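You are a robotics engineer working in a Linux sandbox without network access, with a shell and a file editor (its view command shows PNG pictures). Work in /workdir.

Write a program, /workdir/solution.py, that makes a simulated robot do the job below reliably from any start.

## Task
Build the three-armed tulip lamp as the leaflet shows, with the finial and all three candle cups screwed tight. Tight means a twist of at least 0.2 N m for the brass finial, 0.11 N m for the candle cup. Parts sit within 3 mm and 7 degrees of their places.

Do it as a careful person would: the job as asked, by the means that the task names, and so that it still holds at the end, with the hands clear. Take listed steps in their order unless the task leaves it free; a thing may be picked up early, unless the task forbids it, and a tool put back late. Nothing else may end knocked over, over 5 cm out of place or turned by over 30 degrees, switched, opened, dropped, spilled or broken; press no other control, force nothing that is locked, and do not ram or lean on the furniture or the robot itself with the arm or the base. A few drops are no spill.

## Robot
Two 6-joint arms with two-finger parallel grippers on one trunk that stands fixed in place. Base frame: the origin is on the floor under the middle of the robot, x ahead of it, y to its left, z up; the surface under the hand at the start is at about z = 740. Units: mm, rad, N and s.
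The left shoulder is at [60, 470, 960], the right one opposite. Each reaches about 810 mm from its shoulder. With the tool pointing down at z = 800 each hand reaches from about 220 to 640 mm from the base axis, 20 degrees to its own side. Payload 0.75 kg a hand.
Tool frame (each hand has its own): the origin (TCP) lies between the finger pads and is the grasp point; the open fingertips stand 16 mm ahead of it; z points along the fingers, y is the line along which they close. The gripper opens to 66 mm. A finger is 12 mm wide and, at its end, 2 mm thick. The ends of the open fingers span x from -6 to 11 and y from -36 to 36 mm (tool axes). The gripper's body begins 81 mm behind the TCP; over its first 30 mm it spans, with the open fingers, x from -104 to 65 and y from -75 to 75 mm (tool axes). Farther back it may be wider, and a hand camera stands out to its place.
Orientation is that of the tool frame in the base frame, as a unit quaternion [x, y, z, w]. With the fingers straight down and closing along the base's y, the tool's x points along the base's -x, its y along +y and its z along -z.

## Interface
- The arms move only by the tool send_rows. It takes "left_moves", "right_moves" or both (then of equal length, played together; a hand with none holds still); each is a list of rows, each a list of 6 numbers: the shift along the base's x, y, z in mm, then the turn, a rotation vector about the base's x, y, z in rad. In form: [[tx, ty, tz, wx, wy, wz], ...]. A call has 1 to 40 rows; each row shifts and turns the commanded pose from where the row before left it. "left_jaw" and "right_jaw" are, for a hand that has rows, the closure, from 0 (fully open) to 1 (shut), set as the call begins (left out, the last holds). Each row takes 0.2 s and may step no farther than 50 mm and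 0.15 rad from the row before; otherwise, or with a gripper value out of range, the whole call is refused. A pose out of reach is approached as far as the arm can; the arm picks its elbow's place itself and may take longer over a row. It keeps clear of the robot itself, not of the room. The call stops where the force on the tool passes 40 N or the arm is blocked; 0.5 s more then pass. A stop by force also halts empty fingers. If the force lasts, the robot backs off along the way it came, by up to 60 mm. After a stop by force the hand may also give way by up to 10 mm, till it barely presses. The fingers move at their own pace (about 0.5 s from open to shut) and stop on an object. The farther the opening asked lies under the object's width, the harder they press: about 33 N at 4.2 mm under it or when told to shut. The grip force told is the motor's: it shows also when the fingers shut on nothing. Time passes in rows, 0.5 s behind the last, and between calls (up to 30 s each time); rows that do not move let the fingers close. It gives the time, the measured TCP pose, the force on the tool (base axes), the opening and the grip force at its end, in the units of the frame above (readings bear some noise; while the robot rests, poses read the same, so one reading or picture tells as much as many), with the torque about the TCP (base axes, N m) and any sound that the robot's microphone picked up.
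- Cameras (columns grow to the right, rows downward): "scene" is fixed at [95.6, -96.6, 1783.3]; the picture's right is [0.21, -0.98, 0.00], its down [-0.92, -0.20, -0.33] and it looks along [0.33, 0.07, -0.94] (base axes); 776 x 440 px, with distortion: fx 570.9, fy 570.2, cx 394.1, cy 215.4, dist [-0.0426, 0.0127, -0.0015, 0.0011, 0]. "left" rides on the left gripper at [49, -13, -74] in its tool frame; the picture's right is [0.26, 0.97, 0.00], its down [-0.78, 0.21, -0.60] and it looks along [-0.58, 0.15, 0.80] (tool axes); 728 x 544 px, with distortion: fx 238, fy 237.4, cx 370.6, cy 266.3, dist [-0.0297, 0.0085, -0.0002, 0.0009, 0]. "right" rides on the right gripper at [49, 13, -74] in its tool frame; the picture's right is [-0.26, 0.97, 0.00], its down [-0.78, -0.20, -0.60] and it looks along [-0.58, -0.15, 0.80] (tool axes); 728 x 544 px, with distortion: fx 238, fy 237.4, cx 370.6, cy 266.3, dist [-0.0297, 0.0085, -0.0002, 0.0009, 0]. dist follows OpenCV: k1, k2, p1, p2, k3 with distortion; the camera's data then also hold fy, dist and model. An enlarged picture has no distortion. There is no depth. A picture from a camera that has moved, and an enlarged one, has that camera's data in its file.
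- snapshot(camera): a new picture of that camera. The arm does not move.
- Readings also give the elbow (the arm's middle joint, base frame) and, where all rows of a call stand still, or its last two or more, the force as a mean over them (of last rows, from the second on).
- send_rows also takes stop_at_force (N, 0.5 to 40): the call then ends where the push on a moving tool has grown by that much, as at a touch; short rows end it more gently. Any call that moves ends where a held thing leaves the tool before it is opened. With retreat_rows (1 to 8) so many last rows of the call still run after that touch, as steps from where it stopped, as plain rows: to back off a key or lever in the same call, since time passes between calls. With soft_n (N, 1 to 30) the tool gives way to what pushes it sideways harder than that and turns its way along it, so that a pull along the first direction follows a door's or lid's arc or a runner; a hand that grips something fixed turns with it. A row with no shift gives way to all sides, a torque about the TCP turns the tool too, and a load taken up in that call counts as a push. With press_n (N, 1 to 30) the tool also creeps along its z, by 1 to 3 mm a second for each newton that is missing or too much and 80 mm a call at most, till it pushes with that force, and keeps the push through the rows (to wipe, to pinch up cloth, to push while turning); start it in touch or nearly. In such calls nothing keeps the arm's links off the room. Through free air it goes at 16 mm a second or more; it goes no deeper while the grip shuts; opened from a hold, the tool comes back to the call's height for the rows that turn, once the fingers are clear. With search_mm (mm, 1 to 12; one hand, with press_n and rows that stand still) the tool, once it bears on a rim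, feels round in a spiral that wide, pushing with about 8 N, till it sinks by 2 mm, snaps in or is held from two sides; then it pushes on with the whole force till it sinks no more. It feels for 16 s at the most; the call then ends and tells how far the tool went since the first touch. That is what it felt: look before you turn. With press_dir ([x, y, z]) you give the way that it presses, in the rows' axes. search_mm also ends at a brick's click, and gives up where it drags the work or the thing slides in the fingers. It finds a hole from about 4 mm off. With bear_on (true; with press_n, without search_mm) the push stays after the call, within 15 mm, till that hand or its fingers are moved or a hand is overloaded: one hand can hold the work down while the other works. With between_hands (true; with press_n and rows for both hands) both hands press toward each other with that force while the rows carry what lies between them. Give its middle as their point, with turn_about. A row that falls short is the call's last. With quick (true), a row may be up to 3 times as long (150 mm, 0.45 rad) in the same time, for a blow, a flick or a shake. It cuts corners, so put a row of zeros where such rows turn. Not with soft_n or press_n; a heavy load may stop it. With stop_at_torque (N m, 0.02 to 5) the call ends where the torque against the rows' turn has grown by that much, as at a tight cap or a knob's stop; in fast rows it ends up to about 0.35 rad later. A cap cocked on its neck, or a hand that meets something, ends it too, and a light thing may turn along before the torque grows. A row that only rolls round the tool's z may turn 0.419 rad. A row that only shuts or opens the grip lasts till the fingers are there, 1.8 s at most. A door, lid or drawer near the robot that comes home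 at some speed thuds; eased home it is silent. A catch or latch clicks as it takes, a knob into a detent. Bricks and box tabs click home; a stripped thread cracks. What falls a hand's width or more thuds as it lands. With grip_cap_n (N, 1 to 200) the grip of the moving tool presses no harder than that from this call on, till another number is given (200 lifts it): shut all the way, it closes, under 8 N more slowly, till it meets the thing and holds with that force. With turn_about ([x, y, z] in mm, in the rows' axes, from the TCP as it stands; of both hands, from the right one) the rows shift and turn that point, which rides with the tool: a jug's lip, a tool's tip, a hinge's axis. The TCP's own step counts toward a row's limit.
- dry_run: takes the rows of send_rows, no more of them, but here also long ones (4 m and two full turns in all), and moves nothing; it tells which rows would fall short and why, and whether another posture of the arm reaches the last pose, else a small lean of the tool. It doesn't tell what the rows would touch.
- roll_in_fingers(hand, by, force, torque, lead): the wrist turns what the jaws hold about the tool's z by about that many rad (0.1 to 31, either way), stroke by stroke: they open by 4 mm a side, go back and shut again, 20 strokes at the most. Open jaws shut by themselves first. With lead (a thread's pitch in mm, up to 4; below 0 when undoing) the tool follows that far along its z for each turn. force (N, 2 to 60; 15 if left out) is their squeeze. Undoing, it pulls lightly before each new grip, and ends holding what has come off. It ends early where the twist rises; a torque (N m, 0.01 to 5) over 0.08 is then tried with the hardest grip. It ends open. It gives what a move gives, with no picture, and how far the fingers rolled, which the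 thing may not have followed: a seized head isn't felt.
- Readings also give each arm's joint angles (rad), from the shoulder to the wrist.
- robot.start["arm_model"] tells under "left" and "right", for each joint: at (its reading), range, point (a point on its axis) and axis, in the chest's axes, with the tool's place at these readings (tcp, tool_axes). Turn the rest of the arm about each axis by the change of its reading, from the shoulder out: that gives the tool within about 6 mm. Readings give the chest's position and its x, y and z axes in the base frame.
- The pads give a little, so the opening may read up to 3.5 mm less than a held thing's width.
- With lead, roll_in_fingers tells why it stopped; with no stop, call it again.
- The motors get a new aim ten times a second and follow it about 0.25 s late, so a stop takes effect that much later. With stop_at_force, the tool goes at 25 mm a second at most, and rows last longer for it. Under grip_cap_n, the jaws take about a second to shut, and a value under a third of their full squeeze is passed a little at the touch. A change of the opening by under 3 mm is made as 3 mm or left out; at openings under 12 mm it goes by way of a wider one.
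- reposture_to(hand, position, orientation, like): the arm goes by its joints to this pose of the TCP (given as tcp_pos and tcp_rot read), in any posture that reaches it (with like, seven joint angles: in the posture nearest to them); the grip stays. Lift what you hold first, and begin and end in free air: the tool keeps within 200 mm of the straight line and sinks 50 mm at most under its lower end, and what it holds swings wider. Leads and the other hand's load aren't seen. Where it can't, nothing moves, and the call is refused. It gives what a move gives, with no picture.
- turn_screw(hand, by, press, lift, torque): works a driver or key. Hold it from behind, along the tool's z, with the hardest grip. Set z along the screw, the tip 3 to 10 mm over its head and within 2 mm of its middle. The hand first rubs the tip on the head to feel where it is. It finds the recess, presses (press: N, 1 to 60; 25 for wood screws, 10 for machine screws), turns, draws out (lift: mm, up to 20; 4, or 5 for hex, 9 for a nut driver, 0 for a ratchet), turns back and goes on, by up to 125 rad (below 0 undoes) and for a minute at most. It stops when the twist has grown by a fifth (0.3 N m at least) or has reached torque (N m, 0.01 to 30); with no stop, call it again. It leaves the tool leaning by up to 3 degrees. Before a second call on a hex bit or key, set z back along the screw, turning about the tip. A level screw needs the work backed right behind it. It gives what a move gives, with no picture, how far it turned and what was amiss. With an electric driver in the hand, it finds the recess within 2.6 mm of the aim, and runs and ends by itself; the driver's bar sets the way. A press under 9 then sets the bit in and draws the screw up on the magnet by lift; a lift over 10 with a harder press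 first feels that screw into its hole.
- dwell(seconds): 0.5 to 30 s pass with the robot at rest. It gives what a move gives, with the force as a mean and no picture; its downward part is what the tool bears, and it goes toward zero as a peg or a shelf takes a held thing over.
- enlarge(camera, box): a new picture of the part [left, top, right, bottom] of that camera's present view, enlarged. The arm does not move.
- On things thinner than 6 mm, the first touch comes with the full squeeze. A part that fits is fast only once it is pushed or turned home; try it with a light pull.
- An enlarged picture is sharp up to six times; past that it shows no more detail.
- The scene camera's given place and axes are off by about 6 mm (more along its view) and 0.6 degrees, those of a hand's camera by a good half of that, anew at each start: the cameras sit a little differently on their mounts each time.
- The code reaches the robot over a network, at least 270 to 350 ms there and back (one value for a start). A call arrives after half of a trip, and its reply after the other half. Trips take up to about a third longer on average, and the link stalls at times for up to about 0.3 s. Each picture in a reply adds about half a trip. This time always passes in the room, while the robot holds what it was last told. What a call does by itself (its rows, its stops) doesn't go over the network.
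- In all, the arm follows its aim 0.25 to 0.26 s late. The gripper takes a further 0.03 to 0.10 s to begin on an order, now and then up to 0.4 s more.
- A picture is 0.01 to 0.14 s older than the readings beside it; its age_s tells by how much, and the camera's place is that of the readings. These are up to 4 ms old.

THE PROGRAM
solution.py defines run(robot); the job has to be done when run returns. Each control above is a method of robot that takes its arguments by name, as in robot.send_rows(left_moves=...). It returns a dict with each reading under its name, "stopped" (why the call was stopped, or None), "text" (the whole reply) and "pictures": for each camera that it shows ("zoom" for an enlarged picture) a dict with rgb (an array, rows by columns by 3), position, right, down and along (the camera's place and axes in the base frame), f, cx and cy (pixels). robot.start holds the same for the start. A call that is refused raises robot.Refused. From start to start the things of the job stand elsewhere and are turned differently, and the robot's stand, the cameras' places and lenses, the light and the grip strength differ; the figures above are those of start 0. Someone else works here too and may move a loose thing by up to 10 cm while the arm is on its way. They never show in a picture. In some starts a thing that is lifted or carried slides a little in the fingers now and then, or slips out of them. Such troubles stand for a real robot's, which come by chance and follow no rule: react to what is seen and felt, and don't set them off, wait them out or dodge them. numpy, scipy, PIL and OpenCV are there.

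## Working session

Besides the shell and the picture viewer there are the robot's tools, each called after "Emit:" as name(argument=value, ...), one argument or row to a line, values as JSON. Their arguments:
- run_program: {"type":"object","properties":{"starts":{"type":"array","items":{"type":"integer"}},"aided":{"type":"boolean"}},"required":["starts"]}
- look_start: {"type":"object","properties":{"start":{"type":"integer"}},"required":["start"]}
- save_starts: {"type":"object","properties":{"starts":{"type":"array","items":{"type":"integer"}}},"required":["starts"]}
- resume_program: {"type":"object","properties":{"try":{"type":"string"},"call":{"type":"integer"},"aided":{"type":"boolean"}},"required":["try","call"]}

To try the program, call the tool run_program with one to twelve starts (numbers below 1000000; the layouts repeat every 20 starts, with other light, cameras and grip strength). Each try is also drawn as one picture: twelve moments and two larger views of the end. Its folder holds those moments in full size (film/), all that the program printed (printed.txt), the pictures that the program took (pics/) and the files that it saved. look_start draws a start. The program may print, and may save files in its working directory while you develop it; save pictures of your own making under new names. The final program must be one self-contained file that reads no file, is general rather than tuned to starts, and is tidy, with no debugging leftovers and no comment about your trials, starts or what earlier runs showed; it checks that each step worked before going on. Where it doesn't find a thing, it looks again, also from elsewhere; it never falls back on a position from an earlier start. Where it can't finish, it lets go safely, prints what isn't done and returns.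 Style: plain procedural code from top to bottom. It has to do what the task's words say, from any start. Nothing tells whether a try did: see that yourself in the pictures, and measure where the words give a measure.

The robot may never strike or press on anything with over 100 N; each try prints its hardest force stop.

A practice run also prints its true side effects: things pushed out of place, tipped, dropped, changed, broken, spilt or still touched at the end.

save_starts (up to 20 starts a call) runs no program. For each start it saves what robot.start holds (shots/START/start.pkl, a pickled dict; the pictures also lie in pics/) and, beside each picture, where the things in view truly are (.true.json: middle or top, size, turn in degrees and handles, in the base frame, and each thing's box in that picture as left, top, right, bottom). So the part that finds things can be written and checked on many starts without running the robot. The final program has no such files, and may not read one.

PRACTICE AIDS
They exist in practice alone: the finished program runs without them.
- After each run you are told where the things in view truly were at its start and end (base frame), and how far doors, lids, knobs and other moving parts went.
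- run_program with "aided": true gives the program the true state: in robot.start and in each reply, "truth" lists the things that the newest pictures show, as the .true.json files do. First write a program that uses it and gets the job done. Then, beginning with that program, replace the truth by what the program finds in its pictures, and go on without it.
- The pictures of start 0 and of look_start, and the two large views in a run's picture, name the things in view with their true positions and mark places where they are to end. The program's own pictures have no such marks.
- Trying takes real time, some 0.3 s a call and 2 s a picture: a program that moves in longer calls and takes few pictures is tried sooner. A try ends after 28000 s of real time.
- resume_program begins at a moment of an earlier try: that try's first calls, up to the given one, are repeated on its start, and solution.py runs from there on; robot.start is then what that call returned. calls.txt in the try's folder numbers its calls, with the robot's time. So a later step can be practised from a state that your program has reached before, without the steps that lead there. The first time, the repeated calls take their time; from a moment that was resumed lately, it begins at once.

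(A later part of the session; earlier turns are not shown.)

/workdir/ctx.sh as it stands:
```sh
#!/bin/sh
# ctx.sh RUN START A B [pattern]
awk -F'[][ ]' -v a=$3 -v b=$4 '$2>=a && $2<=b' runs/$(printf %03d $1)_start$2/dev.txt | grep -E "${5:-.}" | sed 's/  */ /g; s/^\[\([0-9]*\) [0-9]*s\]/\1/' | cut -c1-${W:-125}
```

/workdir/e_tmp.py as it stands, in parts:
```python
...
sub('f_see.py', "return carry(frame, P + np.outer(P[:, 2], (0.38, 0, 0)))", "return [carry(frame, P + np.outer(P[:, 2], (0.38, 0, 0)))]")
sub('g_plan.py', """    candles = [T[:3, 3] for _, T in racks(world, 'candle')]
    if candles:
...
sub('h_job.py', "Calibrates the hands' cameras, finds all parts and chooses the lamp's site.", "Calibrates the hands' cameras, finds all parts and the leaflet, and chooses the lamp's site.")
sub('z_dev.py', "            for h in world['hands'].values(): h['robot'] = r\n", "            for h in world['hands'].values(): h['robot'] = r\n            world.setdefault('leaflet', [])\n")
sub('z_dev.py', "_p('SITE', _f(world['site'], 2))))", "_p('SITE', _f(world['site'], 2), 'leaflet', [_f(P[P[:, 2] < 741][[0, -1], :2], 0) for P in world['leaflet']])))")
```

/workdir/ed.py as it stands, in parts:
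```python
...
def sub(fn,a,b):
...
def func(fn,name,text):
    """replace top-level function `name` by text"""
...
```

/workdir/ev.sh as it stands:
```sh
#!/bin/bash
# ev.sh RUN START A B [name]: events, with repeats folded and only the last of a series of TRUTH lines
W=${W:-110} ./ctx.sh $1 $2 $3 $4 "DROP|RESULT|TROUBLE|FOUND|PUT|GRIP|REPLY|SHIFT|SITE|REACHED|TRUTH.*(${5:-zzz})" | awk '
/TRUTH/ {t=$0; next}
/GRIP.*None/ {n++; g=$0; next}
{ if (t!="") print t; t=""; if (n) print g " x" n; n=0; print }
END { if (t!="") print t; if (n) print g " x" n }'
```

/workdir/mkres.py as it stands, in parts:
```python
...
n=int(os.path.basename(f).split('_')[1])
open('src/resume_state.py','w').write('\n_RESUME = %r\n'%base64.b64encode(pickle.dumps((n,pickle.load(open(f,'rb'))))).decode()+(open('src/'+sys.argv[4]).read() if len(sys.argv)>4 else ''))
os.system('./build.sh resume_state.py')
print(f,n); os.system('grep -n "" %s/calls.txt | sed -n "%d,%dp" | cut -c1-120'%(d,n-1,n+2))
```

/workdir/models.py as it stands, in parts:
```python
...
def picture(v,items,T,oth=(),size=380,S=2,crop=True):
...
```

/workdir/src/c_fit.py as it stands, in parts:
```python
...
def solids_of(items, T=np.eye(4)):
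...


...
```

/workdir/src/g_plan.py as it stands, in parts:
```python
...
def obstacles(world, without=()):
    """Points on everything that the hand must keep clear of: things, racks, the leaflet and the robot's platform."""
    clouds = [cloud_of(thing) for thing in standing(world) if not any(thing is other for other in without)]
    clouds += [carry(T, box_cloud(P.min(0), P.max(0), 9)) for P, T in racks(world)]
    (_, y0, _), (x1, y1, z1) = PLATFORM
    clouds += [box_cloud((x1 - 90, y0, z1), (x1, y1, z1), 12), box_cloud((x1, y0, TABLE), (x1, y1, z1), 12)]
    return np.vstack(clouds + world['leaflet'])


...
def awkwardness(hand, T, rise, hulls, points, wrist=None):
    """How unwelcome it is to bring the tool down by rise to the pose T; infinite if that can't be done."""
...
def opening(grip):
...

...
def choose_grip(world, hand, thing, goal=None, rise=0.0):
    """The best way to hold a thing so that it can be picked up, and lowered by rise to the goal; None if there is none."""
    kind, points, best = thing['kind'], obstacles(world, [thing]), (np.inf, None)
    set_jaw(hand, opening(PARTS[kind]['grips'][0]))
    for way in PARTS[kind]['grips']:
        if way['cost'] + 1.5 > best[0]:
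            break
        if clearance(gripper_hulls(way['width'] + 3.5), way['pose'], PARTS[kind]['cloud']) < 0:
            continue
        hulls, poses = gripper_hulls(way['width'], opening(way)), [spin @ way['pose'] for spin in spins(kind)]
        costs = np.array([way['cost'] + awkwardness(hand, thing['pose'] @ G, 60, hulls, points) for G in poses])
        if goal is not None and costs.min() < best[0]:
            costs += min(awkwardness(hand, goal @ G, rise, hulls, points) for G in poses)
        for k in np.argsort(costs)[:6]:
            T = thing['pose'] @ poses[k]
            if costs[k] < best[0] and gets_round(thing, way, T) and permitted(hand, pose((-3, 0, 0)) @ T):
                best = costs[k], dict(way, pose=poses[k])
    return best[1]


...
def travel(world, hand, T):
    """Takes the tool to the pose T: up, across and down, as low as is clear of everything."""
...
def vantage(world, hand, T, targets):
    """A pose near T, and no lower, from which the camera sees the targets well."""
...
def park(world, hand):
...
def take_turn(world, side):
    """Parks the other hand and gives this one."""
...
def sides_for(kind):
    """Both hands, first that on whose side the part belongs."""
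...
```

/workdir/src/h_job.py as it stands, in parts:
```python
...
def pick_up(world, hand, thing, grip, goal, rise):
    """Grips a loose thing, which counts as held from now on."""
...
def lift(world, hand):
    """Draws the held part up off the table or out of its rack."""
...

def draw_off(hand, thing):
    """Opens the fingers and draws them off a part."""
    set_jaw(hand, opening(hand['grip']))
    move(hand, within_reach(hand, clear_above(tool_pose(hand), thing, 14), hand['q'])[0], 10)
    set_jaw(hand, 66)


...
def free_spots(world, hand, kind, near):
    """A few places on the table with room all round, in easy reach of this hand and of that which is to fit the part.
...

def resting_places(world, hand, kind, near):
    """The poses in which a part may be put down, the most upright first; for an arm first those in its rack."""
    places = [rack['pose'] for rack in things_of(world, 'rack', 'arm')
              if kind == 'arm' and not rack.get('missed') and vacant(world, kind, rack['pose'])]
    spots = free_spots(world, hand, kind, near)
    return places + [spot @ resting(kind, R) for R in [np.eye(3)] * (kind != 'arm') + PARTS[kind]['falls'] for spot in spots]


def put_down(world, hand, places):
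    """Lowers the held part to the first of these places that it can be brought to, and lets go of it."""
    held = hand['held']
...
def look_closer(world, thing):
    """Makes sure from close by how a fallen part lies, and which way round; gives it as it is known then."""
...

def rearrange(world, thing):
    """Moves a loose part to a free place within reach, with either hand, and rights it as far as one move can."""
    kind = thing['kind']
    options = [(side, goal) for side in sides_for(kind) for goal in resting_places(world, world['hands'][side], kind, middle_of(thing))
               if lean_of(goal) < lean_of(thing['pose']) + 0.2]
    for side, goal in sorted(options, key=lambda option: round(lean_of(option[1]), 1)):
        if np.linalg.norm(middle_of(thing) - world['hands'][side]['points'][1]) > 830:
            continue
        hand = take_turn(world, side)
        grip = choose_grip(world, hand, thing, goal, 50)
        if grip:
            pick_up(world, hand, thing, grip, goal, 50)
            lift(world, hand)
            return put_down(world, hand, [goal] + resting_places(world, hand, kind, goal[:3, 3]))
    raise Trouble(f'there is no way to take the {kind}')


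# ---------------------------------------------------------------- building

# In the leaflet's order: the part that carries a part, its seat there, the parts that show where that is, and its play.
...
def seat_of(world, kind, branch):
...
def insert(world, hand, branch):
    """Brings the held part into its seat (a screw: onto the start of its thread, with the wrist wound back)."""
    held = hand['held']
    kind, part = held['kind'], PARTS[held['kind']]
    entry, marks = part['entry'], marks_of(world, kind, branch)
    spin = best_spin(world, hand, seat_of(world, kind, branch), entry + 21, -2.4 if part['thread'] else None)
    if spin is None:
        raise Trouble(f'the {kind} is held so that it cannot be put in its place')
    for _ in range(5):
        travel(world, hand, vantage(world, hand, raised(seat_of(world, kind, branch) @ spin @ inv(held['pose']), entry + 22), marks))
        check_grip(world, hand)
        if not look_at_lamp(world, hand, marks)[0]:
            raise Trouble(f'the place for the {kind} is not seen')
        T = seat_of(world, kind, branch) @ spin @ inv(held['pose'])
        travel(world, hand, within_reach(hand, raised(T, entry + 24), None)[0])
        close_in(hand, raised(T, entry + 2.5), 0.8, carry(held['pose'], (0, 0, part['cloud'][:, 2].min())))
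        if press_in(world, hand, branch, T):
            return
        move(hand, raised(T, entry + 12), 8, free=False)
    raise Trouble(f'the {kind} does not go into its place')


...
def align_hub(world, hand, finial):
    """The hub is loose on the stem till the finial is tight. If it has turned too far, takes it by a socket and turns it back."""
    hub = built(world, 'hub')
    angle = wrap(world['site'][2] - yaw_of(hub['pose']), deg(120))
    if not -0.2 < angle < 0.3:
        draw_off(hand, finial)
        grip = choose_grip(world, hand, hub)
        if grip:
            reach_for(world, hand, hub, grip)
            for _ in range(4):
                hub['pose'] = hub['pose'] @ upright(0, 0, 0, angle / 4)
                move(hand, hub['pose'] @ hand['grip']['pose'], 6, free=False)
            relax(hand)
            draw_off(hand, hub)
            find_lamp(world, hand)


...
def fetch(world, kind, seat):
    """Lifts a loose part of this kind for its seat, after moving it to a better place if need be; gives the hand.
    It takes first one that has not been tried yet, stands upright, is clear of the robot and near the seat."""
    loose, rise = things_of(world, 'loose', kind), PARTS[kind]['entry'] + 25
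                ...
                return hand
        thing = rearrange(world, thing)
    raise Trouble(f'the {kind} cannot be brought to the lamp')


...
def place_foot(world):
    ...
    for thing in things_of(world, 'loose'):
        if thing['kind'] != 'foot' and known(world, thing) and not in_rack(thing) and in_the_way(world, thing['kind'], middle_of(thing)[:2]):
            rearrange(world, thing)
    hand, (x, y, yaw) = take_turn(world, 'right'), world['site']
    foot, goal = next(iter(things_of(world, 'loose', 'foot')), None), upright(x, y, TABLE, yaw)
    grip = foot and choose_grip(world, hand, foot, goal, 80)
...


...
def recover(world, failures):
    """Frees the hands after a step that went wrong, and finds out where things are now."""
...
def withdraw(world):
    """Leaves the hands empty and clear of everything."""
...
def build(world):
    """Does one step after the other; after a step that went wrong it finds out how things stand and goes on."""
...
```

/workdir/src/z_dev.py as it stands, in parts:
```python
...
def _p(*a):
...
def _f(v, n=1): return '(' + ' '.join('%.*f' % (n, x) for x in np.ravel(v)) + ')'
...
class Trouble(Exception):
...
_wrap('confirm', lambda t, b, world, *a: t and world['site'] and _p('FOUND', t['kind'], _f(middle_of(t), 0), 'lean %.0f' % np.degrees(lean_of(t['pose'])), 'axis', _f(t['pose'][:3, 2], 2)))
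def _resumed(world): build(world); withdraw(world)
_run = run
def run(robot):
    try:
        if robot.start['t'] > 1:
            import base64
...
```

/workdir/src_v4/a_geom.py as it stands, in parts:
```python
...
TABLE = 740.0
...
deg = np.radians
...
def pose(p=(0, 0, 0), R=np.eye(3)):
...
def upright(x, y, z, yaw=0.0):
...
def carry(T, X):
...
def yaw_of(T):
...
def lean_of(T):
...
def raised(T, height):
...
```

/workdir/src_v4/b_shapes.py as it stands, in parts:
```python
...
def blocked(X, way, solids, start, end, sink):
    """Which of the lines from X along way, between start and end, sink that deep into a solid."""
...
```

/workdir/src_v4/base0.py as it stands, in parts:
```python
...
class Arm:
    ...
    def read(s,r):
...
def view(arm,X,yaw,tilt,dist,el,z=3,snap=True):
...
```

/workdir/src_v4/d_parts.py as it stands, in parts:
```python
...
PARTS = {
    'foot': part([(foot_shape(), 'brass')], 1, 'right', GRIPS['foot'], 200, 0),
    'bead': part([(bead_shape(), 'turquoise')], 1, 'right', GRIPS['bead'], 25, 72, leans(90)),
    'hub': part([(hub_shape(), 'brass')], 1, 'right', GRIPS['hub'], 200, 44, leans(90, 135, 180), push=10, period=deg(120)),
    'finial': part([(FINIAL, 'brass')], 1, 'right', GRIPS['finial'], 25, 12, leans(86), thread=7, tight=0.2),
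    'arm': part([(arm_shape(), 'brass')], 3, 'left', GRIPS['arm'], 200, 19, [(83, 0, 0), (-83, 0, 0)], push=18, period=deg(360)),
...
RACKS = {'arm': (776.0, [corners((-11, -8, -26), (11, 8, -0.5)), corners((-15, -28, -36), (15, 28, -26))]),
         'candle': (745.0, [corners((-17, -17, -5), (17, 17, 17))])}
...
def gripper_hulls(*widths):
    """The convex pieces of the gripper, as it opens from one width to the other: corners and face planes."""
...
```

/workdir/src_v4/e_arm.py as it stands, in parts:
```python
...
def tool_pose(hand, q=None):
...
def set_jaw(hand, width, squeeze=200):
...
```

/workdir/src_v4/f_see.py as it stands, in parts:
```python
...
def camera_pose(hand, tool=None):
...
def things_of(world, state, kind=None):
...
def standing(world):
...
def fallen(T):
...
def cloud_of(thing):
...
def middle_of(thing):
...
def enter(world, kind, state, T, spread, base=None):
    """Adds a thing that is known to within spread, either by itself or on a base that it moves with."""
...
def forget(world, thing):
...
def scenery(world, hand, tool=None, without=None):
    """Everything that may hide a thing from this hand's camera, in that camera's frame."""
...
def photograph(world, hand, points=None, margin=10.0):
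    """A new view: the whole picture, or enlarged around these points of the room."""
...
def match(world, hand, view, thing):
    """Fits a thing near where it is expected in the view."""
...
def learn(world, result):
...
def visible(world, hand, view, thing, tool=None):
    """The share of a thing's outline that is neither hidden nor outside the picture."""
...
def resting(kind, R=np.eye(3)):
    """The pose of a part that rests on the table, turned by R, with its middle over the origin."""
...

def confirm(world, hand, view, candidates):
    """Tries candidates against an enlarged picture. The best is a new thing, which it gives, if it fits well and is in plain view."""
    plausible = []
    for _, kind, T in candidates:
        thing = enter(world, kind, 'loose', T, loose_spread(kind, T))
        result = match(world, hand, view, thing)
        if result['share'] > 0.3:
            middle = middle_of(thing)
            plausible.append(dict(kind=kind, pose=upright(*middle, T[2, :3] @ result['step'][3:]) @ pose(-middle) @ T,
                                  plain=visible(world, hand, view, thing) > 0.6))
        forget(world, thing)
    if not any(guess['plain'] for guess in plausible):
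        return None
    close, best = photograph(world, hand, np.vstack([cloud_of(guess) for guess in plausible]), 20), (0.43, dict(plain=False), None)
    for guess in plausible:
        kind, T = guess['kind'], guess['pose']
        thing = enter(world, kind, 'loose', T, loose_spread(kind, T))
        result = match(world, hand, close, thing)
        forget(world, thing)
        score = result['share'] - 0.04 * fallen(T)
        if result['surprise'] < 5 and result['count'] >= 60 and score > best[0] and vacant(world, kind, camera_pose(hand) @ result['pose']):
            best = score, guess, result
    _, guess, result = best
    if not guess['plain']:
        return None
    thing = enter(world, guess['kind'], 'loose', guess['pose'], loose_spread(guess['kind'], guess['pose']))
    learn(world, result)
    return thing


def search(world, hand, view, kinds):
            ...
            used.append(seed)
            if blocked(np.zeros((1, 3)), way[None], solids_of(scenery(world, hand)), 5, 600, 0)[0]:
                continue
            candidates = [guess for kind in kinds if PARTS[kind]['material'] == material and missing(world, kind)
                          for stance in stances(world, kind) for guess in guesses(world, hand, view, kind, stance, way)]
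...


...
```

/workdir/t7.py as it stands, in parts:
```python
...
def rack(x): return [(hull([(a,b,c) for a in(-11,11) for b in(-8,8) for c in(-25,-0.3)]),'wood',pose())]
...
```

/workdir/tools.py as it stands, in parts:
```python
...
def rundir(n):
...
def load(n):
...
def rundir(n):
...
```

```bash
cd /workdir && for s in 3 13 14 15 16 18 19 21; do echo "== $s" $(grep REACHED runs/026_start$s/dev.txt | sed 's/.*REACHED //; s/(/ /g; s/)/ /g' | awk '{printf "%s%s:%.1f/%.1f ", substr($1,1,3), ($4=="True"?"":"!"), sqrt($5*$5+$6*$6), $7}'); done; ./ev.sh 26 3 84 200 foot
```

```text
== 3 bea:0.9/-0.9 hub:0.6/-1.3 fin:0.8/7.0 arm:0.3/-1.1 arm:0.3/-0.2 arm:0.5/0.1 pan:1.3/-1.4 pan:2.8/-1.7 pan:0.3/-2.9 cup:2.2/0.1 cup:1.9/1.7 cup:1.0/1.9 can:2.7/-2.5 can:2.0/-1.8 can:1.0/-2.4 sha:1.2/-0.5 sha:0.6/-0.6 sha:0.9/-1.0
== 13 bea:0.8/-1.3 hub:1.0/-1.7 fin:0.4/6.9 arm:0.7/-0.4 arm:0.5/0.1 arm!:4.1/19.6 arm!:1.6/18.9 arm!:2.6/19.7 arm:0.6/0.3 pan:1.5/-1.2 pan:0.9/-2.5 pan:0.5/-2.8 cup:1.8/0.8 cup:2.4/1.2 cup:0.6/1.3 can:2.6/-2.0 can:3.1/-1.7 can:1.4/-2.2 sha:1.5/-1.4 sha:0.3/-1.4 sha:1.3/-0.7
== 14 bea:1.6/-1.1 hub:0.7/-1.4 fin:0.5/6.3 arm!:3.4/19.3 arm:0.8/-0.2 arm:0.2/0.1 arm!:2.0/18.7 arm!:2.6/19.2 arm!:3.9/19.3 arm:0.3/-0.2 pan:1.8/-2.1 pan:1.4/-2.7 pan:0.3/-3.0 cup:1.9/-0.1 cup:2.2/0.7 cup:1.0/1.5 can:2.5/-1.8 can!:0.8/24.5 can:1.2/-1.0 can:1.5/-3.2 sha:0.6/-0.7 sha:0.7/-1.1 sha:0.7/-0.3
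== 15 bea:1.0/-1.3 hub:0.6/-1.3 fin:0.4/7.1 arm:1.0/-0.7 arm:0.5/-0.3 arm:0.4/-0.1 pan:1.9/-2.7 pan:0.6/-2.7 pan:0.8/-2.3 cup:2.0/1.0 cup:2.5/0.7 cup:1.4/2.5 can:2.7/-2.5 can:0.6/-1.5 can:0.8/-2.0 sha:0.7/0.6 sha:0.3/-0.4 sha:1.7/0.7
== 16 bea:1.0/-0.5 hub:0.6/-1.4 fin:0.2/7.2 arm:0.4/0.2 arm:1.0/0.4
== 18 bea:0.9/-0.2 hub:0.8/0.1 fin:0.9/6.8 arm!:1.7/25.9 arm!:1.5/19.8 arm:1.0/0.9 arm:1.0/0.3 arm:0.3/0.5 pan:1.7/-0.8 pan:1.9/-2.1 pan:0.7/-2.2 cup:1.4/0.9 cup:2.6/2.1 cup:0.7/2.4 can:1.2/-0.9 can:3.3/-2.4 can:1.1/-1.5 sha:0.4/-0.7 sha:1.2/-0.6 sha:0.5/-0.3
== 19 bea:0.8/-1.2 hub:0.9/-1.2 fin:0.4/7.1 arm:0.5/-0.2 arm:0.2/0.1 arm:0.3/0.2 pan:1.9/-1.2 pan:2.6/-2.0 pan:1.1/-2.2 cup:1.5/0.5 cup:2.4/0.9 cup:0.7/1.4 can:3.2/-1.6 can:3.5/-1.6 can:1.3/-2.1 sha:0.5/-0.6 sha:3.4/-2.0 sha:0.5/-0.2
== 21 bea:1.0/-1.1 hub:0.9/-1.1 fin:0.4/6.8 arm:0.8/0.6 arm:0.3/0.0 arm:0.5/0.7 pan:2.9/-2.0 pan:1.1/-1.2 pan:0.6/-1.5 cup:2.3/0.1 cup:1.6/1.8 cup:0.8/0.7 can:3.3/-1.8 can:4.5/-1.8 can:1.5/-1.0 sha:0.9/-0.7 sha:3.2/-2.9 sha:1.1/-1.2
84 SITE (265.00 -35.00 0.26) leaflet ['(517 -0 508 472)']
86 GRIP right foot (380 -60 806) lean 0 cost 0.0 tool lean 0 cpu 0.3
88 TRUTH lamp foot (397 6 806) yaw -74.0 tilt 0
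90 FOUND foot (396 7 806) lean 0 axis (-0.00 -0.00 1.00)
90 TROUBLE the foot is no longer where it was
95 GRIP left pan (412 109 746) lean 0 cost 0.0 tool lean 0 cpu 1.9
130 PUT pan (268 293 746) lean 0
134 GRIP right foot (397 7 806) lean 0 cost 0.9 tool lean 10 cpu 1.0
156 TRUTH lamp foot (313 -23 806) yaw -95.0 tilt 0
156 REPLY stopped in row 20 (right hand): the held thing left the tool; the commanded
156 TROUBLE the foot has slipped out of the fingers
162 FOUND foot (312 -22 806) lean 0 axis (-0.00 -0.00 1.00)
164 GRIP right foot (312 -22 806) lean 0 cost 0.0 tool lean 0 cpu 0.3
181 TRUTH lamp foot (275 -40 806) yaw -109.0 tilt 0
191 GRIP right bead (231 -208 754) lean 0 cost 0.0 tool lean 0 cpu 2.8
```

```bash
cd /workdir && cat > src/x6.py <<'EOF'

import sys as _sys
_DROP = dict(kinds=('arm',), share=1.0, until=None, done=set(), rng=None)
_follow2 = follow
def follow(hand, path, free=True, rest=1):
    held = hand['held']
    if held and held['kind'] in _DROP['kinds'] and len(path) > 12 and _sys._getframe(2).f_code.co_name == 'insert':
        key = (held['kind'], _sys._getframe(2).f_locals['branch'])
        if _DROP['rng'] is None: _DROP['rng'] = np.random.default_rng(int(abs(hand['q']).sum() * 1e6))
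        if key not in _DROP['done']:
            _DROP['done'].add(key)
            if _DROP['rng'].random() < _DROP['share'] * (2 if PARTS[held['kind']]['count'] == 1 else 1):
                _follow2(hand, path[:_DROP['rng'].integers(2, len(path))], False, 0)
                _p('DROP', held['kind'], _f(carry(tool_pose(hand) @ held['pose'], PARTS[held['kind']]['middle']), 0))
                set_jaw(hand, 66)
                raise Trouble('dropped ' + held['kind'])
    _follow2(hand, path, free, rest)
_open_places = open_places
def open_places(world):
    places = _open_places(world)
    return places if not places or places[0][0] != _DROP['until'] else []
EOF
cat src/x6.py > src/x7.py; echo "_DROP.update(kinds=('arm',), until='pan')" >> src/x7.py; grep -n "def open_places" -A6 src/h_job.py; python3 mkres.py 26 19 done_finial x7.py
```

```text
304:def open_places(world):
305-    """The places of the lamp that are not finished, in the leaflet's order."""
306-    return [(kind, branch) for kind in PARTS for branch in range(PARTS[kind]['count'])
307-            if not (built(world, kind, branch) or {}).get('sound')]
308-
309-
310-def look_at_lamp(world, hand, marks, fresh=None, least=0.3):
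2259 solution.py
348:348 715.4 s send_rows
349:349 715.8 s snapshot
350:350 723.4 s send_rows
351:351 725.2 s send_rows
/workdir/runs/026_start19/state_0349_done_finial0.pkl 349
```

Emit:
resume_program(
  try="026_start19",
  call=349,
  aided=true,
)

```text
start 19: the program ran to its end; ended at 4320 s after 1421 calls; force stops 0; side effects: laleh arm0 on the floor; picture: runs/027_start19/film.png
truly, at the start (base frame, mm): lamp foot middle [394.0, -140.0, 806.0], turned -69.0 degrees; turquoise bead middle [324.0, -330.0, 754.0], turned -99.0 degrees; lamp hub middle [232.0, -415.0, 756.0], turned -88.0 degrees; lamp arm middle [260.0, 115.0, 782.0], turned -90.0 degrees; drip pan middle [443.0, 13.0, 746.0], turned -53.0 degrees; short candle middle [530.0, 190.0, 780.0], turned -90.0 degrees; tulip shade middle [594.0, -235.0, 790.0], turned -100.0 degrees; lamp arm middle [315.0, 115.0, 782.0], turned -90.0 degrees; drip pan middle [471.0, 142.0, 746.0], turned -106.0 degrees; short candle middle [530.0, 130.0, 780.0], turned -90.0 degrees; tulip shade middle [475.0, -405.0, 790.0], turned -63.0 degrees; lamp arm middle [370.0, 115.0, 782.0], turned -90.0 degrees; drip pan middle [447.0, 262.0, 746.0], turned -64.0 degrees; short candle middle [530.0, 70.0, 780.0], turned -90.0 degrees; tulip shade middle [557.0, -547.0, 790.0], turned -98.0 degrees; brass finial middle [342.0, -432.0, 764.0], turned -75.0 degrees
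truly, at the end (base frame, mm): lamp foot middle [270.0, -38.0, 806.0], turned -62.0 degrees; turquoise bead middle [269.0, -38.0, 814.0], turned -73.0 degrees; lamp hub middle [276.0, -36.0, 844.0], turned -79.0 degrees; drip pan middle [443.0, 13.0, 746.0], turned -53.0 degrees; short candle middle [530.0, 190.0, 780.0], turned -90.0 degrees; tulip shade middle [594.0, -235.0, 790.0], turned -100.0 degrees; lamp arm middle [251.0, -93.0, 854.0], turned -109.0 degrees; drip pan middle [471.0, 142.0, 746.0], turned -106.0 degrees; short candle middle [530.0, 130.0, 780.0], turned -90.0 degrees; tulip shade middle [475.0, -405.0, 790.0], turned -63.0 degrees; lamp arm middle [304.0, -242.0, 747.0], turned 65.0 degrees; drip pan middle [447.0, 262.0, 746.0], turned -64.0 degrees; short candle middle [530.0, 70.0, 780.0], turned -90.0 degrees; tulip shade middle [557.0, -547.0, 790.0], turned -98.0 degrees; brass finial middle [270.0, -38.0, 884.0], turned 87.0 degrees; candle cup middle [420.0, -322.0, 759.0], turned -120.0 degrees
dropped arm; looking again
dropped arm; looking again
the arm cannot be brought to the lamp; looking again
the arm cannot be brought to the lamp; looking again
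the arm cannot be brought to the lamp; looking again
the arm has not stayed where it was put; looking again
the arm has not stayed where it was put; looking again
the arm has not stayed where it was put; looking again
missing {'arm': 2} t 4320.2 calls 1770 cpu 515
```

```bash
cd /workdir && ./ev.sh 27 19 0 1800 "arm" | head -100
```

```text
350 TRUTH lamp arm (370 115 782) yaw -90.0 tilt 1
352 GRIP left arm (261 110 781) lean 1 cost 0.0 tool lean 1 cpu 0.5
374 TRUTH lamp arm (240 -7 912) yaw -102.0 tilt 1
374 DROP arm (242 -12 911)
375 TRUTH lamp arm (361 172 88) yaw 99.0 tilt 19
375 TROUBLE dropped arm
376 TRUTH lamp arm (674 195 7) yaw -155.0 tilt 83
438 GRIP left arm (317 110 782) lean 1 cost 0.0 tool lean 1 cpu 0.5
470 TRUTH lamp arm (251 -93 855) yaw -109.0 tilt 0
472 REACHED arm 2 0.2 True (0.42 0.01 0.19)(2 0 0)
474 TRUTH lamp arm (251 -93 854) yaw -109.0 tilt 1
482 GRIP left arm (372 110 782) lean 0 cost 0.0 tool lean 0 cpu 0.4
507 TRUTH lamp arm (368 87 894) yaw -75.0 tilt 1
507 DROP arm (370 83 893)
508 TRUTH lamp arm (375 -59 756) yaw 101.0 tilt 90
508 TROUBLE dropped arm
509 TRUTH lamp arm (376 -62 747) yaw 107.0 tilt 83
514 FOUND arm (378 -67 747) lean 83 axis (0.95 0.28 0.13)
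573 FOUND arm (378 -66 747) lean 83 axis (0.95 0.28 0.12)
588 GRIP left arm (378 -66 747) lean 83 None cpu 0.3 x14
591 GRIP right arm (378 -66 747) lean 83 cost 25.8 tool lean 8 cpu 0.4
622 TRUTH lamp arm (292 -259 748) yaw 60.0 tilt 84
629 PUT arm (292 -258 747) lean 83
644 GRIP left arm (292 -258 747) lean 83 None cpu 0.3 x14
646 GRIP right arm (292 -258 747) lean 83 cost 25.8 tool lean 8 cpu 0.3
678 TRUTH lamp arm (445 -156 748) yaw 59.0 tilt 81
685 PUT arm (443 -152 747) lean 80
700 GRIP left arm (443 -152 747) lean 80 None cpu 0.3 x14
703 GRIP right arm (443 -152 747) lean 80 cost 25.8 tool lean 5 cpu 0.4
733 TRUTH lamp arm (297 -249 748) yaw 63.0 tilt 84
740 PUT arm (294 -243 747) lean 83
755 GRIP left arm (294 -243 747) lean 83 None cpu 0.3 x14
757 GRIP right arm (294 -243 747) lean 83 cost 25.8 tool lean 8 cpu 0.3
789 TRUTH lamp arm (448 -144 748) yaw 59.0 tilt 84
796 PUT arm (443 -137 747) lean 80
796 TROUBLE the arm cannot be brought to the lamp
862 FOUND arm (445 -138 747) lean 83 axis (0.85 -0.51 0.12)
877 GRIP left arm (445 -138 747) lean 83 None cpu 0.3 x14
880 GRIP right arm (445 -138 747) lean 83 cost 25.8 tool lean 8 cpu 0.4
911 TRUTH lamp arm (299 -237 747) yaw 64.0 tilt 84
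918 PUT arm (295 -228 747) lean 83
933 GRIP left arm (295 -228 747) lean 83 None cpu 0.3 x14
935 GRIP right arm (295 -228 747) lean 83 cost 25.8 tool lean 8 cpu 0.3
972 TRUTH lamp arm (451 -145 747) yaw 59.0 tilt 84
978 PUT arm (443 -137 747) lean 80
993 GRIP left arm (443 -137 747) lean 80 None cpu 0.3 x14
996 GRIP right arm (443 -137 747) lean 80 cost 25.8 tool lean 5 cpu 0.4
1030 TRUTH lamp arm (303 -238 747) yaw 65.0 tilt 83
1034 PUT arm (295 -229 747) lean 83
1049 GRIP left arm (295 -229 747) lean 83 None cpu 0.3 x14
1051 GRIP right arm (295 -229 747) lean 83 cost 25.8 tool lean 8 cpu 0.4
1086 TRUTH lamp arm (452 -148 749) yaw 59.0 tilt 83
1093 PUT arm (444 -138 747) lean 80
1093 TROUBLE the arm cannot be brought to the lamp
1159 FOUND arm (446 -139 747) lean 83 axis (0.85 -0.51 0.12)
1174 GRIP left arm (446 -139 747) lean 83 None cpu 0.3 x14
1176 GRIP right arm (446 -139 747) lean 83 cost 25.8 tool lean 8 cpu 0.3
1213 TRUTH lamp arm (303 -239 749) yaw 64.0 tilt 84
1220 PUT arm (292 -228 747) lean 80
1235 GRIP left arm (292 -228 747) lean 80 None cpu 0.3 x14
1237 GRIP right arm (292 -228 747) lean 80 cost 25.8 tool lean 5 cpu 0.3
1269 TRUTH lamp arm (452 -152 748) yaw 60.0 tilt 82
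1276 PUT arm (443 -139 747) lean 80
1291 GRIP left arm (443 -139 747) lean 80 None cpu 0.2 x14
1294 GRIP right arm (443 -139 747) lean 80 cost 25.8 tool lean 5 cpu 0.4
1324 TRUTH lamp arm (303 -244 748) yaw 64.0 tilt 84
1331 PUT arm (293 -231 747) lean 83
1346 GRIP left arm (293 -231 747) lean 83 None cpu 0.3 x14
1348 GRIP right arm (293 -231 747) lean 83 cost 25.8 tool lean 8 cpu 0.3
1380 TRUTH lamp arm (455 -151 748) yaw 60.0 tilt 83
1387 PUT arm (445 -137 747) lean 80
1387 TROUBLE the arm cannot be brought to the lamp
1452 FOUND arm (447 -139 747) lean 83 axis (0.85 -0.51 0.12)
1467 GRIP left arm (447 -139 747) lean 83 None cpu 0.3 x14
1469 GRIP right arm (447 -139 747) lean 83 cost 25.8 tool lean 8 cpu 0.3
1501 TRUTH lamp arm (305 -244 748) yaw 65.0 tilt 85
1508 TROUBLE the arm has not stayed where it was put
1512 FOUND arm (294 -232 747) lean 83 axis (0.89 -0.43 0.13)
1575 FOUND arm (295 -231 747) lean 83 axis (0.90 -0.43 0.12)
1590 GRIP left arm (295 -231 747) lean 83 None cpu 0.3 x14
1592 GRIP right arm (295 -231 747) lean 83 cost 25.8 tool lean 8 cpu 0.4
1633 TRUTH lamp arm (455 -152 748) yaw 59.0 tilt 83
1640 TROUBLE the arm has not stayed where it was put
1644 FOUND arm (446 -141 748) lean 83 axis (0.85 -0.51 0.13)
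1707 FOUND arm (447 -141 747) lean 84 axis (0.86 -0.51 0.11)
1722 GRIP left arm (447 -141 747) lean 84 None cpu 0.3 x14
1724 GRIP right arm (447 -141 747) lean 84 cost 25.8 tool lean 9 cpu 0.4
1756 TRUTH lamp arm (303 -243 748) yaw 65.0 tilt 83
1763 TROUBLE the arm has not stayed where it was put
```

```bash
cd /workdir && cat > t_arm.py <<'EOF'
from rp import *
def state(run,tag):
    f=sorted(glob.glob(rundir(run)+'/state_*%s*.pkl'%tag))[0]
    w=pickle.load(open(f,'rb')); w.setdefault('leaflet',[]); return w
def tilt_of(way): 
    R=way['pose'][:3,:3]; return int(round(np.degrees(np.arctan2(-R[1,2],-R[2,2])))), int(np.sign(R[0,1]))
ways=[w for w in PARTS['arm']['grips'] if w['cost']>=25 and abs(w['pose'][0,1])>0.9 and abs(tilt_of(w)[0])<=65]
if __name__=='__main__':
  for run in [(26,3),(26,19),(26,18)]:
    w=state(run,'done_finial'); print(run)
    arms=sorted(things_of(w,'loose','arm'),key=lambda t:-t['pose'][0,3])
    for k in (0,2):
      a=arms[k]; a['state']='rack'
      pts=obstacles(w)
      for side in ('left','right'):
        h=w['hands'][side]
        for flip in (0,np.pi):
            g=a['pose']@upright(0,0,0,flip)
            ok=[(tilt_of(y),round(c,1)) for y in ways if np.isfinite(c:=awkwardness(h,g@y['pose'],45,gripper_hulls(y['width'],opening(y)),pts))]
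            if ok: print('  rack',g[:2,3].round(),side,round(flip),' '.join('%d/%d:%.0f'%(*t,c) for t,c in ok))
      a['state']='loose'
    pts=obstacles(w)
    for b in range(3):
      for side in ('left','right'):
        h=w['hands'][side]; g=seat_of(w,'arm',b)
        ok=[(tilt_of(y),round(c,1)) for y in ways if np.isfinite(c:=awkwardness(h,g@y['pose'],45,gripper_hulls(y['width'],opening(y)),pts))]
        print('  seat',round(np.degrees(yaw_of(g))),side,' '.join('%d/%d:%.0f'%(*t,c) for t,c in ok))
EOF
python3 t_arm.py
```

```text
(26, 3)
  rack [322. 199.] left 0 -35/-1:6 -40/-1:9 35/1:6 40/1:6 45/1:6 50/1:6
  rack [322. 199.] left 3 -35/-1:6 -40/-1:6 -45/-1:6 -50/-1:7 35/1:6 40/1:6 45/1:11
  rack [212. 200.] left 0 35/-1:6 35/1:6 40/1:9
  rack [212. 200.] left 3 -35/-1:6 -40/-1:6 -45/-1:11 -35/1:5 -40/1:8
  seat 12 left 35/-1:5 40/-1:6 45/-1:7 50/-1:7 55/-1:7 60/-1:7 35/1:5 40/1:6 45/1:6 50/1:7 55/1:7 60/1:8 65/1:8
  seat 12 right -35/-1:5 -40/-1:5 -45/-1:5 -50/-1:5 -55/-1:6 -60/-1:6 -65/-1:6 -35/1:5 -40/1:5 -45/1:5 -50/1:5 -55/1:6 -60/1:6 -65/1:6
  seat 132 left -35/-1:4 -40/-1:5 -45/-1:5 -50/-1:5 -55/-1:5 -60/-1:5 -65/-1:5 35/-1:4 40/-1:5 45/-1:5 50/-1:11 35/1:5 40/1:5 45/1:5 50/1:6 55/1:7 60/1:8 -35/1:4 -40/1:4 -45/1:5 -50/1:5 -55/1:5 -60/1:8
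  seat 132 right 35/-1:5 40/-1:6 45/-1:6 50/-1:11 35/1:5 40/1:6 45/1:6 50/1:6 55/1:6 60/1:6 65/1:11
  seat -108 left -35/-1:5 -40/-1:5 -45/-1:5 -50/-1:5 -55/-1:5 -60/-1:6 -65/-1:12 -35/1:5 -40/1:5 -45/1:5 -50/1:10
  seat -108 right -35/-1:5 -40/-1:5 -45/-1:5 -50/-1:5 -55/-1:5 -60/-1:6 -65/-1:12 35/-1:4 40/-1:4 45/-1:4 50/-1:4 55/-1:5 60/-1:5 65/-1:5 35/1:4 40/1:4 45/1:4 50/1:5 55/1:5 60/1:5 65/1:5 -35/1:5 -40/1:5 -45/1:5 -50/1:10
(26, 19)
  rack [371. 145.] left 0 -35/-1:5 -40/-1:8 35/1:5 40/1:6 45/1:6 50/1:7 -35/1:6
  rack [371. 145.] left 3 -35/-1:6 -40/-1:6 -45/-1:6 -50/-1:6 35/-1:6 40/-1:9 35/1:6 40/1:6 45/1:10
  rack [261. 145.] left 0 35/-1:6 35/1:5 40/1:8
  rack [261. 145.] left 3 -35/-1:6 -40/-1:6 -45/-1:11 -35/1:5 -40/1:9
  seat 11 left 35/-1:6 40/-1:6 45/-1:7 50/-1:7 55/-1:7 60/-1:7 35/1:5 40/1:6 45/1:7 50/1:7 55/1:8 60/1:8 65/1:8
  seat 11 right -35/-1:5 -40/-1:5 -45/-1:5 -50/-1:5 -55/-1:6 -60/-1:6 -65/-1:6 -35/1:5 -40/1:5 -45/1:5 -50/1:5 -55/1:6 -60/1:6 -65/1:6
  seat 131 left -35/-1:4 -40/-1:5 -45/-1:5 -50/-1:5 -55/-1:5 -60/-1:5 -65/-1:5 35/-1:4 40/-1:5 45/-1:5 50/-1:9 35/1:5 40/1:5 45/1:5 50/1:5 55/1:6 60/1:7 65/1:14 -35/1:4 -40/1:4 -45/1:5 -50/1:5 -55/1:5 -60/1:7
  seat 131 right 35/-1:5 40/-1:6 45/-1:6 50/-1:10 35/1:5 40/1:5 45/1:6 50/1:6 55/1:6 60/1:6 65/1:13
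  seat -109 left -35/-1:5 -40/-1:5 -45/-1:5 -50/-1:5 -55/-1:5 -60/-1:6 -65/-1:12 -35/1:5 -40/1:5 -45/1:5 -50/1:10
  seat -109 right -35/-1:5 -40/-1:5 -45/-1:5 -50/-1:5 -55/-1:5 -60/-1:6 -65/-1:12 35/-1:4 40/-1:4 45/-1:4 50/-1:4 55/-1:5 60/-1:5 65/-1:5 35/1:4 40/1:4 45/1:4 50/1:5 55/1:5 60/1:5 65/1:5 -35/1:5 -40/1:5 -45/1:5 -50/1:10
(26, 18)
  rack [371. 207.] left 0 -35/-1:6 -40/-1:8 35/1:5 40/1:6 45/1:6 50/1:6 -35/1:6
  rack [371. 207.] left 3 -35/-1:6 -40/-1:6 -45/-1:6 -50/-1:6 35/-1:6 40/-1:9 35/1:6 40/1:6 45/1:12
  rack [260. 207.] left 0 35/-1:6 35/1:5 40/1:8
  rack [260. 207.] left 3 -35/-1:6 -40/-1:6 -45/-1:11 -35/1:5 -40/1:9
  seat 133 left -35/-1:5 -40/-1:5 -45/-1:5 -50/-1:5 -55/-1:5 -60/-1:6 -65/-1:6 35/-1:5 40/-1:6 45/-1:7 50/-1:13 35/1:5 40/1:6 45/1:6 50/1:8 55/1:10 -35/1:5 -40/1:5 -45/1:5 -50/1:5 -55/1:5 -60/1:6 -65/1:7
  seat 133 right 35/-1:5 40/-1:6 45/-1:6 50/-1:11 35/1:5 40/1:6 45/1:6 50/1:6 55/1:6 60/1:6 65/1:11
  seat -107 left -35/-1:4 -40/-1:4 -45/-1:5 -50/-1:5 -55/-1:5 -60/-1:5 -65/-1:10 -35/1:4 -40/1:5 -45/1:5 -50/1:8
  seat -107 right -35/-1:4 -40/-1:5 -45/-1:5 -50/-1:5 -55/-1:5 -60/-1:5 -65/-1:10 35/-1:4 40/-1:5 45/-1:5 50/-1:5 55/-1:5 60/-1:5 65/-1:5 35/1:5 40/1:5 45/1:5 50/1:5 55/1:5 60/1:5 65/1:6 -35/1:4 -40/1:4 -45/1:5 -50/1:8
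  seat 13 left 35/-1:5 40/-1:5 45/-1:6 50/-1:6 55/-1:7 60/-1:7 35/1:4 40/1:5 45/1:6 50/1:6 55/1:7 60/1:7 65/1:8
  seat 13 right -35/-1:5 -40/-1:5 -45/-1:5 -50/-1:5 -55/-1:6 -60/-1:6 -65/-1:6 -35/1:5 -40/1:5 -45/1:5 -50/1:5 -55/1:5 -60/1:6 -65/1:6
```

```bash
cd /workdir && grep -n "def blocked" -A22 src/b_shapes.py; grep -n "vacant\|loose_spread" src/[a-h]_*.py
```

```text
129:def blocked(X, way, solids, start, end, sink):
130-    """Which of the lines from X along way, between start and end, sink that deep into a solid."""
131-    out = np.zeros(len(X), bool)
132-    for S, lo, hi, depth in solids:
133-        P, W = (X - S[:3, 3]) @ S[:3, :3], way @ S[:3, :3] + 1e-9
134-        t0, t1 = (np.array(lo) - P) / W, (np.array(hi) - P) / W
135-        near, far = np.maximum(np.minimum(t0, t1).max(1), start), np.minimum(np.maximum(t0, t1).min(1), end)
136-        test = np.flatnonzero((far > near) & ~out)
137-        if len(test):
138-            length = (far - near)[test, None]
139-            t = near[test, None] + length * np.linspace(0, 1, int(np.clip(length.max(), 4, 70))) ** 1.4
140-            out[test] = depth(P[test, None] + t[..., None] * W[test, None]).max(1) > sink
141-    return out
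142-
143-
144-def outline(model, eye, others=()):
145-    """The visible edge points of a shape, the direction across the edge at each,
146-    and whether the shape ends there in that direction."""
147-    A, B = model['pairs'][:, :6], model['pairs'][:, 6:]
148-    a, b = (np.einsum('ij,ij->i', P[:, 3:], eye - P[:, :3]) for P in (A, B))
149-    k = np.flatnonzero(a * b < 0)
150-    rim = A[k] + (B[k] - A[k]) * (a[k] / (a[k] - b[k]))[:, None]
151-    rim = rim[np.unique(np.rint(rim[:, :3] / 0.7), axis=0, return_index=True)[1]]
src/f_see.py:250:def loose_spread(kind, T):
src/f_see.py:274:    return [guess for guess in sorted(out, key=lambda guess: -guess[0])[:2] if guess[0] > 0.4 and vacant(world, *guess[1:])]
src/f_see.py:287:        thing = enter(world, kind, 'loose', T, loose_spread(kind, T))
src/f_see.py:299:        thing = enter(world, kind, 'loose', T, loose_spread(kind, T))
src/f_see.py:303:        if result['surprise'] < 5 and result['count'] >= 60 and score > best[0] and vacant(world, kind, camera_pose(hand) @ result['pose']):
src/f_see.py:308:    thing = enter(world, guess['kind'], 'loose', guess['pose'], loose_spread(guess['kind'], guess['pose']))
src/f_see.py:335:def vacant(world, kind, T):
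src/h_job.py:167:    thing = part_with(world, hand, 'loose', T, (2.5, 2.5, *loose_spread(kind, T)[2:]))
src/h_job.py:205:              if kind == 'arm' and not rack.get('missed') and vacant(world, kind, rack['pose'])]
```

```bash
cd /workdir && python3 - <<'EOF'
from ed import *
func('f_see.py', 'loose_spread', '''
def loose_spread(kind, T, propped=False):
    """How well the pose T of a loose part is known from a rough guess; a propped part rests on something else."""
    rise, lean = (7, 0.16) if propped else (1.5, 0.05) if fallen(T) else (0.5, 0.02) if kind in RACKS else (0.1, 0.002)
    return 20, 20, rise, lean, lean, 0.2 if fallen(T) or PARTS[kind]['period'] else 0.001
''')
func('f_see.py', 'confirm', '''
def confirm(world, hand, view, candidates):
    """Tries candidates against an enlarged picture. The best is a new thing, which it gives, if it fits well and is in plain view."""
    plausible, props = [], [False, True] if world['site'] else [False]
    for _, kind, T in candidates:
        thing = enter(world, kind, 'loose', T, loose_spread(kind, T, props[-1]))
        result = match(world, hand, view, thing)
        if result['share'] > 0.3:
            middle = middle_of(thing)
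            plausible.append(dict(kind=kind, pose=upright(*middle, T[2, :3] @ result['step'][3:]) @ pose(-middle) @ T,
                                  plain=visible(world, hand, view, thing) > 0.6))
        forget(world, thing)
    if not any(guess['plain'] for guess in plausible):
        return None
    close, best = photograph(world, hand, np.vstack([cloud_of(guess) for guess in plausible]), 20), (0.43, dict(plain=False), None, None)
    for guess, propped in product(plausible, props):
        kind, T = guess['kind'], guess['pose']
        thing = enter(world, kind, 'loose', T, loose_spread(kind, T, propped))
        result = match(world, hand, close, thing)
        forget(world, thing)
        score, at = result['share'] - 0.04 * fallen(T) - 0.07 * propped, camera_pose(hand) @ result['pose']
        if result['surprise'] < 5 and result['count'] >= 60 and score > best[0] and vacant(world, kind, at):
            best = score, guess, propped, result
    _, guess, propped, result = best
    if not guess['plain']:
        return None
    thing = enter(world, guess['kind'], 'loose', guess['pose'], loose_spread(guess['kind'], guess['pose'], propped))
    learn(world, result)
    return thing
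''')
sub('f_see.py', """            if blocked(np.zeros((1, 3)), way[None], solids_of(scenery(world, hand)), 5, 600, 0)[0]:
                continue
""", """            known_items = [item for item in scenery(world, hand) if not world['site'] or item[1] in (material, 'black')]
            if blocked(np.zeros((1, 3)), way[None], solids_of(known_items), 5, 600, 0)[0]:
                continue
""")
func('f_see.py', 'vacant', '''
def vacant(world, kind, T):
    """Whether there is room for a part at the pose T among the known things; one of another colour may lie under it."""
    middle = carry(T, PARTS[kind]['middle'])
    return all(np.linalg.norm(cloud_of(thing) - middle, axis=1).min() > 14 and np.linalg.norm((middle_of(thing) - middle)[:2]) > 22
               for thing in standing(world) if thing['pose'][2, 3] < TABLE + 60
               and (PARTS[thing['kind']]['material'] == PARTS[kind]['material'] or not world['site']))
''')
sub('g_plan.py', "if not any(thing is other for other in without)]", "if not any(thing['slot'] == other['slot'] for other in without)]")
sub('g_plan.py', """    set_jaw(hand, opening(PARTS[kind]['grips'][0]))
    for way""", """    if abs(hand['width'] - opening(PARTS[kind]['grips'][0])) > 3:
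        set_jaw(hand, opening(PARTS[kind]['grips'][0]))
    for way""")
sub('h_job.py', """    draw_off(hand, thing)
    travel(world, hand, vantage(world, hand, raised(tool_pose(hand), 15), [thing]))
    if not observe""", """    draw_off(hand, thing)
    if fallen(T):
        return look_closer(world, thing)
    travel(world, hand, vantage(world, hand, raised(tool_pose(hand), 15), [thing]))
    if not observe""")
func('h_job.py', 'resting_places', '''
def resting_places(world, hand, kind, near):
    """The poses in which a part may be put down, the most upright first. An arm stands only in its rack, either way round."""
    spots = free_spots(world, hand, kind, near)
    if kind != 'arm':
        return [spot @ resting(kind, R) for R in [np.eye(3)] + PARTS[kind]['falls'] for spot in spots]
    slots = [rack['pose'] for rack in things_of(world, 'rack', kind) if not rack.get('missed') and vacant(world, kind, rack['pose'])]
    return [slot @ upright(0, 0, 0, yaw) for yaw in (0, np.pi) for slot in slots] + \\
        [spot @ upright(0, 0, 0, yaw) @ resting(kind, R) for spot in spots for yaw in deg(np.arange(0, 360, 30)) for R in PARTS[kind]['falls']]
''')
func('h_job.py', 'rearrange', '''
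def rearrange(world, thing, seat=None):
    """Moves a loose part to a free place within reach, with either hand, and rights it as far as one move can.
    An arm that stays on its side is laid so that a hand can take it from there to its seat."""
    kind, hands, T = thing['kind'], world['hands'], thing['pose']
    for hand in hands.values():
        park(world, hand)
    options = [(hands[side], goal) for side in sides_for(kind) if np.linalg.norm(middle_of(thing) - hands[side]['points'][1]) < 830
               for goal in resting_places(world, hands[side], kind, middle_of(thing))
               if lean_of(goal) < 0.4 + fallen(T) * max(lean_of(T), 1.5) and (kind != 'arm' or goal[2, 1] * T[2, 1] >= 0)]
    for hand, goal in sorted(options, key=lambda option: round(lean_of(option[1]), 1)):
        if kind == 'arm' and fallen(goal) and seat is not None and \\
                not any(choose_grip(world, other, dict(thing, pose=goal), seat, 60) for other in hands.values()):
            continue
        grip = choose_grip(world, hand, thing, goal, 50)
        if grip:
            pick_up(world, take_turn(world, hand['side']), thing, grip, goal, 50)
            lift(world, hand)
            return put_down(world, hand, [goal] + resting_places(world, hand, kind, goal[:3, 3]))
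    return None
''')
sub('h_job.py', """        thing = rearrange(world, thing)
    raise Trouble(f'the {kind} cannot be brought to the lamp')""", """        thing = rearrange(world, thing, seat) or make_room(world, thing)
    raise Trouble(f'the {kind} cannot be brought to the lamp')""")
sub('h_job.py', '''# ---------------------------------------------------------------- building
''', '''def make_room(world, thing):
    """Moves the nearest loose part away from one that no hand can get at, and gives the latter."""
    gaps = [(np.linalg.norm(middle_of(other) - middle_of(thing)), other) for other in things_of(world, 'loose')
            if other is not thing and other['kind'] != 'arm']
    for gap, other in sorted(gaps, key=lambda option: option[0]):
        if gap < 150 and rearrange(world, other):
            return look_closer(world, thing) if fallen(thing['pose']) else thing
    raise Trouble(f"there is no way to take the {thing['kind']}")


# ---------------------------------------------------------------- building
''')
sub('h_job.py', """middle_of(thing)[:2]):
            rearrange(world, thing)
""", """middle_of(thing)[:2]):
            if not rearrange(world, thing):
                raise Trouble(f"the {thing['kind']} cannot be moved out of the foot's way")
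""")
sub('h_job.py', "    for _ in range(4):\n        for side in sides_for(kind) if", "    for _ in range(5):\n        for side in sides_for(kind) if")
EOF
grep -n "def free_spots" -A16 src/h_job.py; python3 mkres.py 27 19 0509_recover x7.py; ls runs/027_start19/state*
```

```text
186:def free_spots(world, hand, kind, near):
187-    """A few places on the table with room all round, in easy reach of this hand and of that which is to fit the part.
188-    Their x axis points away from this hand's shoulder."""
189-    points, shoulder, fitter = obstacles(world)[:, :2], hand['points'][1, :2], world['hands'][PARTS[kind]['side']]['points'][1, :2]
190-    options = []
191-    for xy in map(np.array, product(np.arange(250, 540, 15), np.arange(*world['span'], 15))):
192-        reach = np.linalg.norm(xy - shoulder)
193-        if reach > 260 and not in_the_way(world, kind, xy, 20):
194-            room = np.linalg.norm(points - xy, axis=1).min() - PARTS[kind]['radius']
195-            strain = 0.3 * max(reach - 460, 0) + 0.3 * max(np.linalg.norm(xy - fitter) - 520, 0) + 0.03 * np.linalg.norm(xy - near[:2])
196-            options += [(min(room, 90) - strain, *xy, np.arctan2(*(xy - shoulder)[::-1]))] * bool(room > 30)
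197-    spots = []
198-    for _, x, y, bearing in sorted(options, reverse=True):
199-        if len(spots) < 3 and all(np.linalg.norm(spot[:2, 3] - (x, y)) > 70 for spot in spots):
200-            spots.append(upright(x, y, 0, bearing))
201-    return spots
202-
runs/027_start19/state_0372_lifted_arm.pkl
runs/027_start19/state_0375_recover1.pkl
runs/027_start19/state_0457_lifted_arm.pkl
runs/027_start19/state_0473_in_arm2.pkl
runs/027_start19/state_0480_done_arm2.pkl
runs/027_start19/state_0506_lifted_arm.pkl
runs/027_start19/state_0508_recover1.pkl
runs/027_start19/state_0611_lifted_arm.pkl
runs/027_start19/state_0668_lifted_arm.pkl
runs/027_start19/state_0723_lifted_arm.pkl
runs/027_start19/state_0778_lifted_arm.pkl
runs/027_start19/state_0796_recover2.pkl
runs/027_start19/state_0900_lifted_arm.pkl
runs/027_start19/state_0956_lifted_arm.pkl
runs/027_start19/state_1016_lifted_arm.pkl
runs/027_start19/state_1076_lifted_arm.pkl
runs/027_start19/state_1093_recover3.pkl
runs/027_start19/state_1202_lifted_arm.pkl
runs/027_start19/state_1258_lifted_arm.pkl
runs/027_start19/state_1314_lifted_arm.pkl
runs/027_start19/state_1369_lifted_arm.pkl
runs/027_start19/state_1387_recover4.pkl
runs/027_start19/state_1490_lifted_arm.pkl
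runs/027_start19/state_1508_recover5.pkl
runs/027_start19/state_1614_lifted_arm.pkl
runs/027_start19/state_1640_recover6.pkl
runs/027_start19/state_1745_lifted_arm.pklTraceback (most recent call last):
  File "/workdir/mkres.py", line 5, in <module>
    f=sorted(glob.glob(d+'/state_*%s*.pkl'%sys.argv[3]))[-1]
      ~~~~~~~~~~~~~~~~~~~~~~~~~~~~~~~~~~~~~~~~~~~~~~~~~~^^^^
IndexError: list index out of range
```

```bash
cd /workdir && python3 - <<'EOF'
from ed import *
sub('h_job.py', "goal[2, 1] * T[2, 1] >= 0)]", "goal[2, 1] * T[2, 1] > -0.5)]")
sub('z_dev.py', "def _resumed(world): build(world); withdraw(world)", """def _resumed(world):
    if 'recover' in _TAG:
        try: recover(world, int(_TAG[-1]))
        except Trouble: pass
    build(world); withdraw(world)""")
s=open('mkres.py').read()
s=s.replace("write('\\n_RESUME = %r\\n'%base64","write('\\n_TAG = %r'%os.path.basename(f)[:-4]+'\\n_RESUME = %r\\n'%base64")
open('mkres.py','w').write(s)
EOF
cat src/x6.py > src/x7.py; echo "_DROP.update(kinds=(), until='pan')
_fetch = fetch
def fetch(world, kind, seat):
    if not things_of(world, 'loose', kind): raise SystemError('all used')
    return _fetch(world, kind, seat)" >> src/x7.py;  python3 mkres.py 27 19 0508_recover x7.py
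```

```text
2288 solution.py
507:507 1127.5 s send_rows
508:508 1129.0 s send_rows
509:509 1130.4 s send_rows
510:510 1131.9 s send_rows
/workdir/runs/027_start19/state_0508_recover1.pkl 508
```

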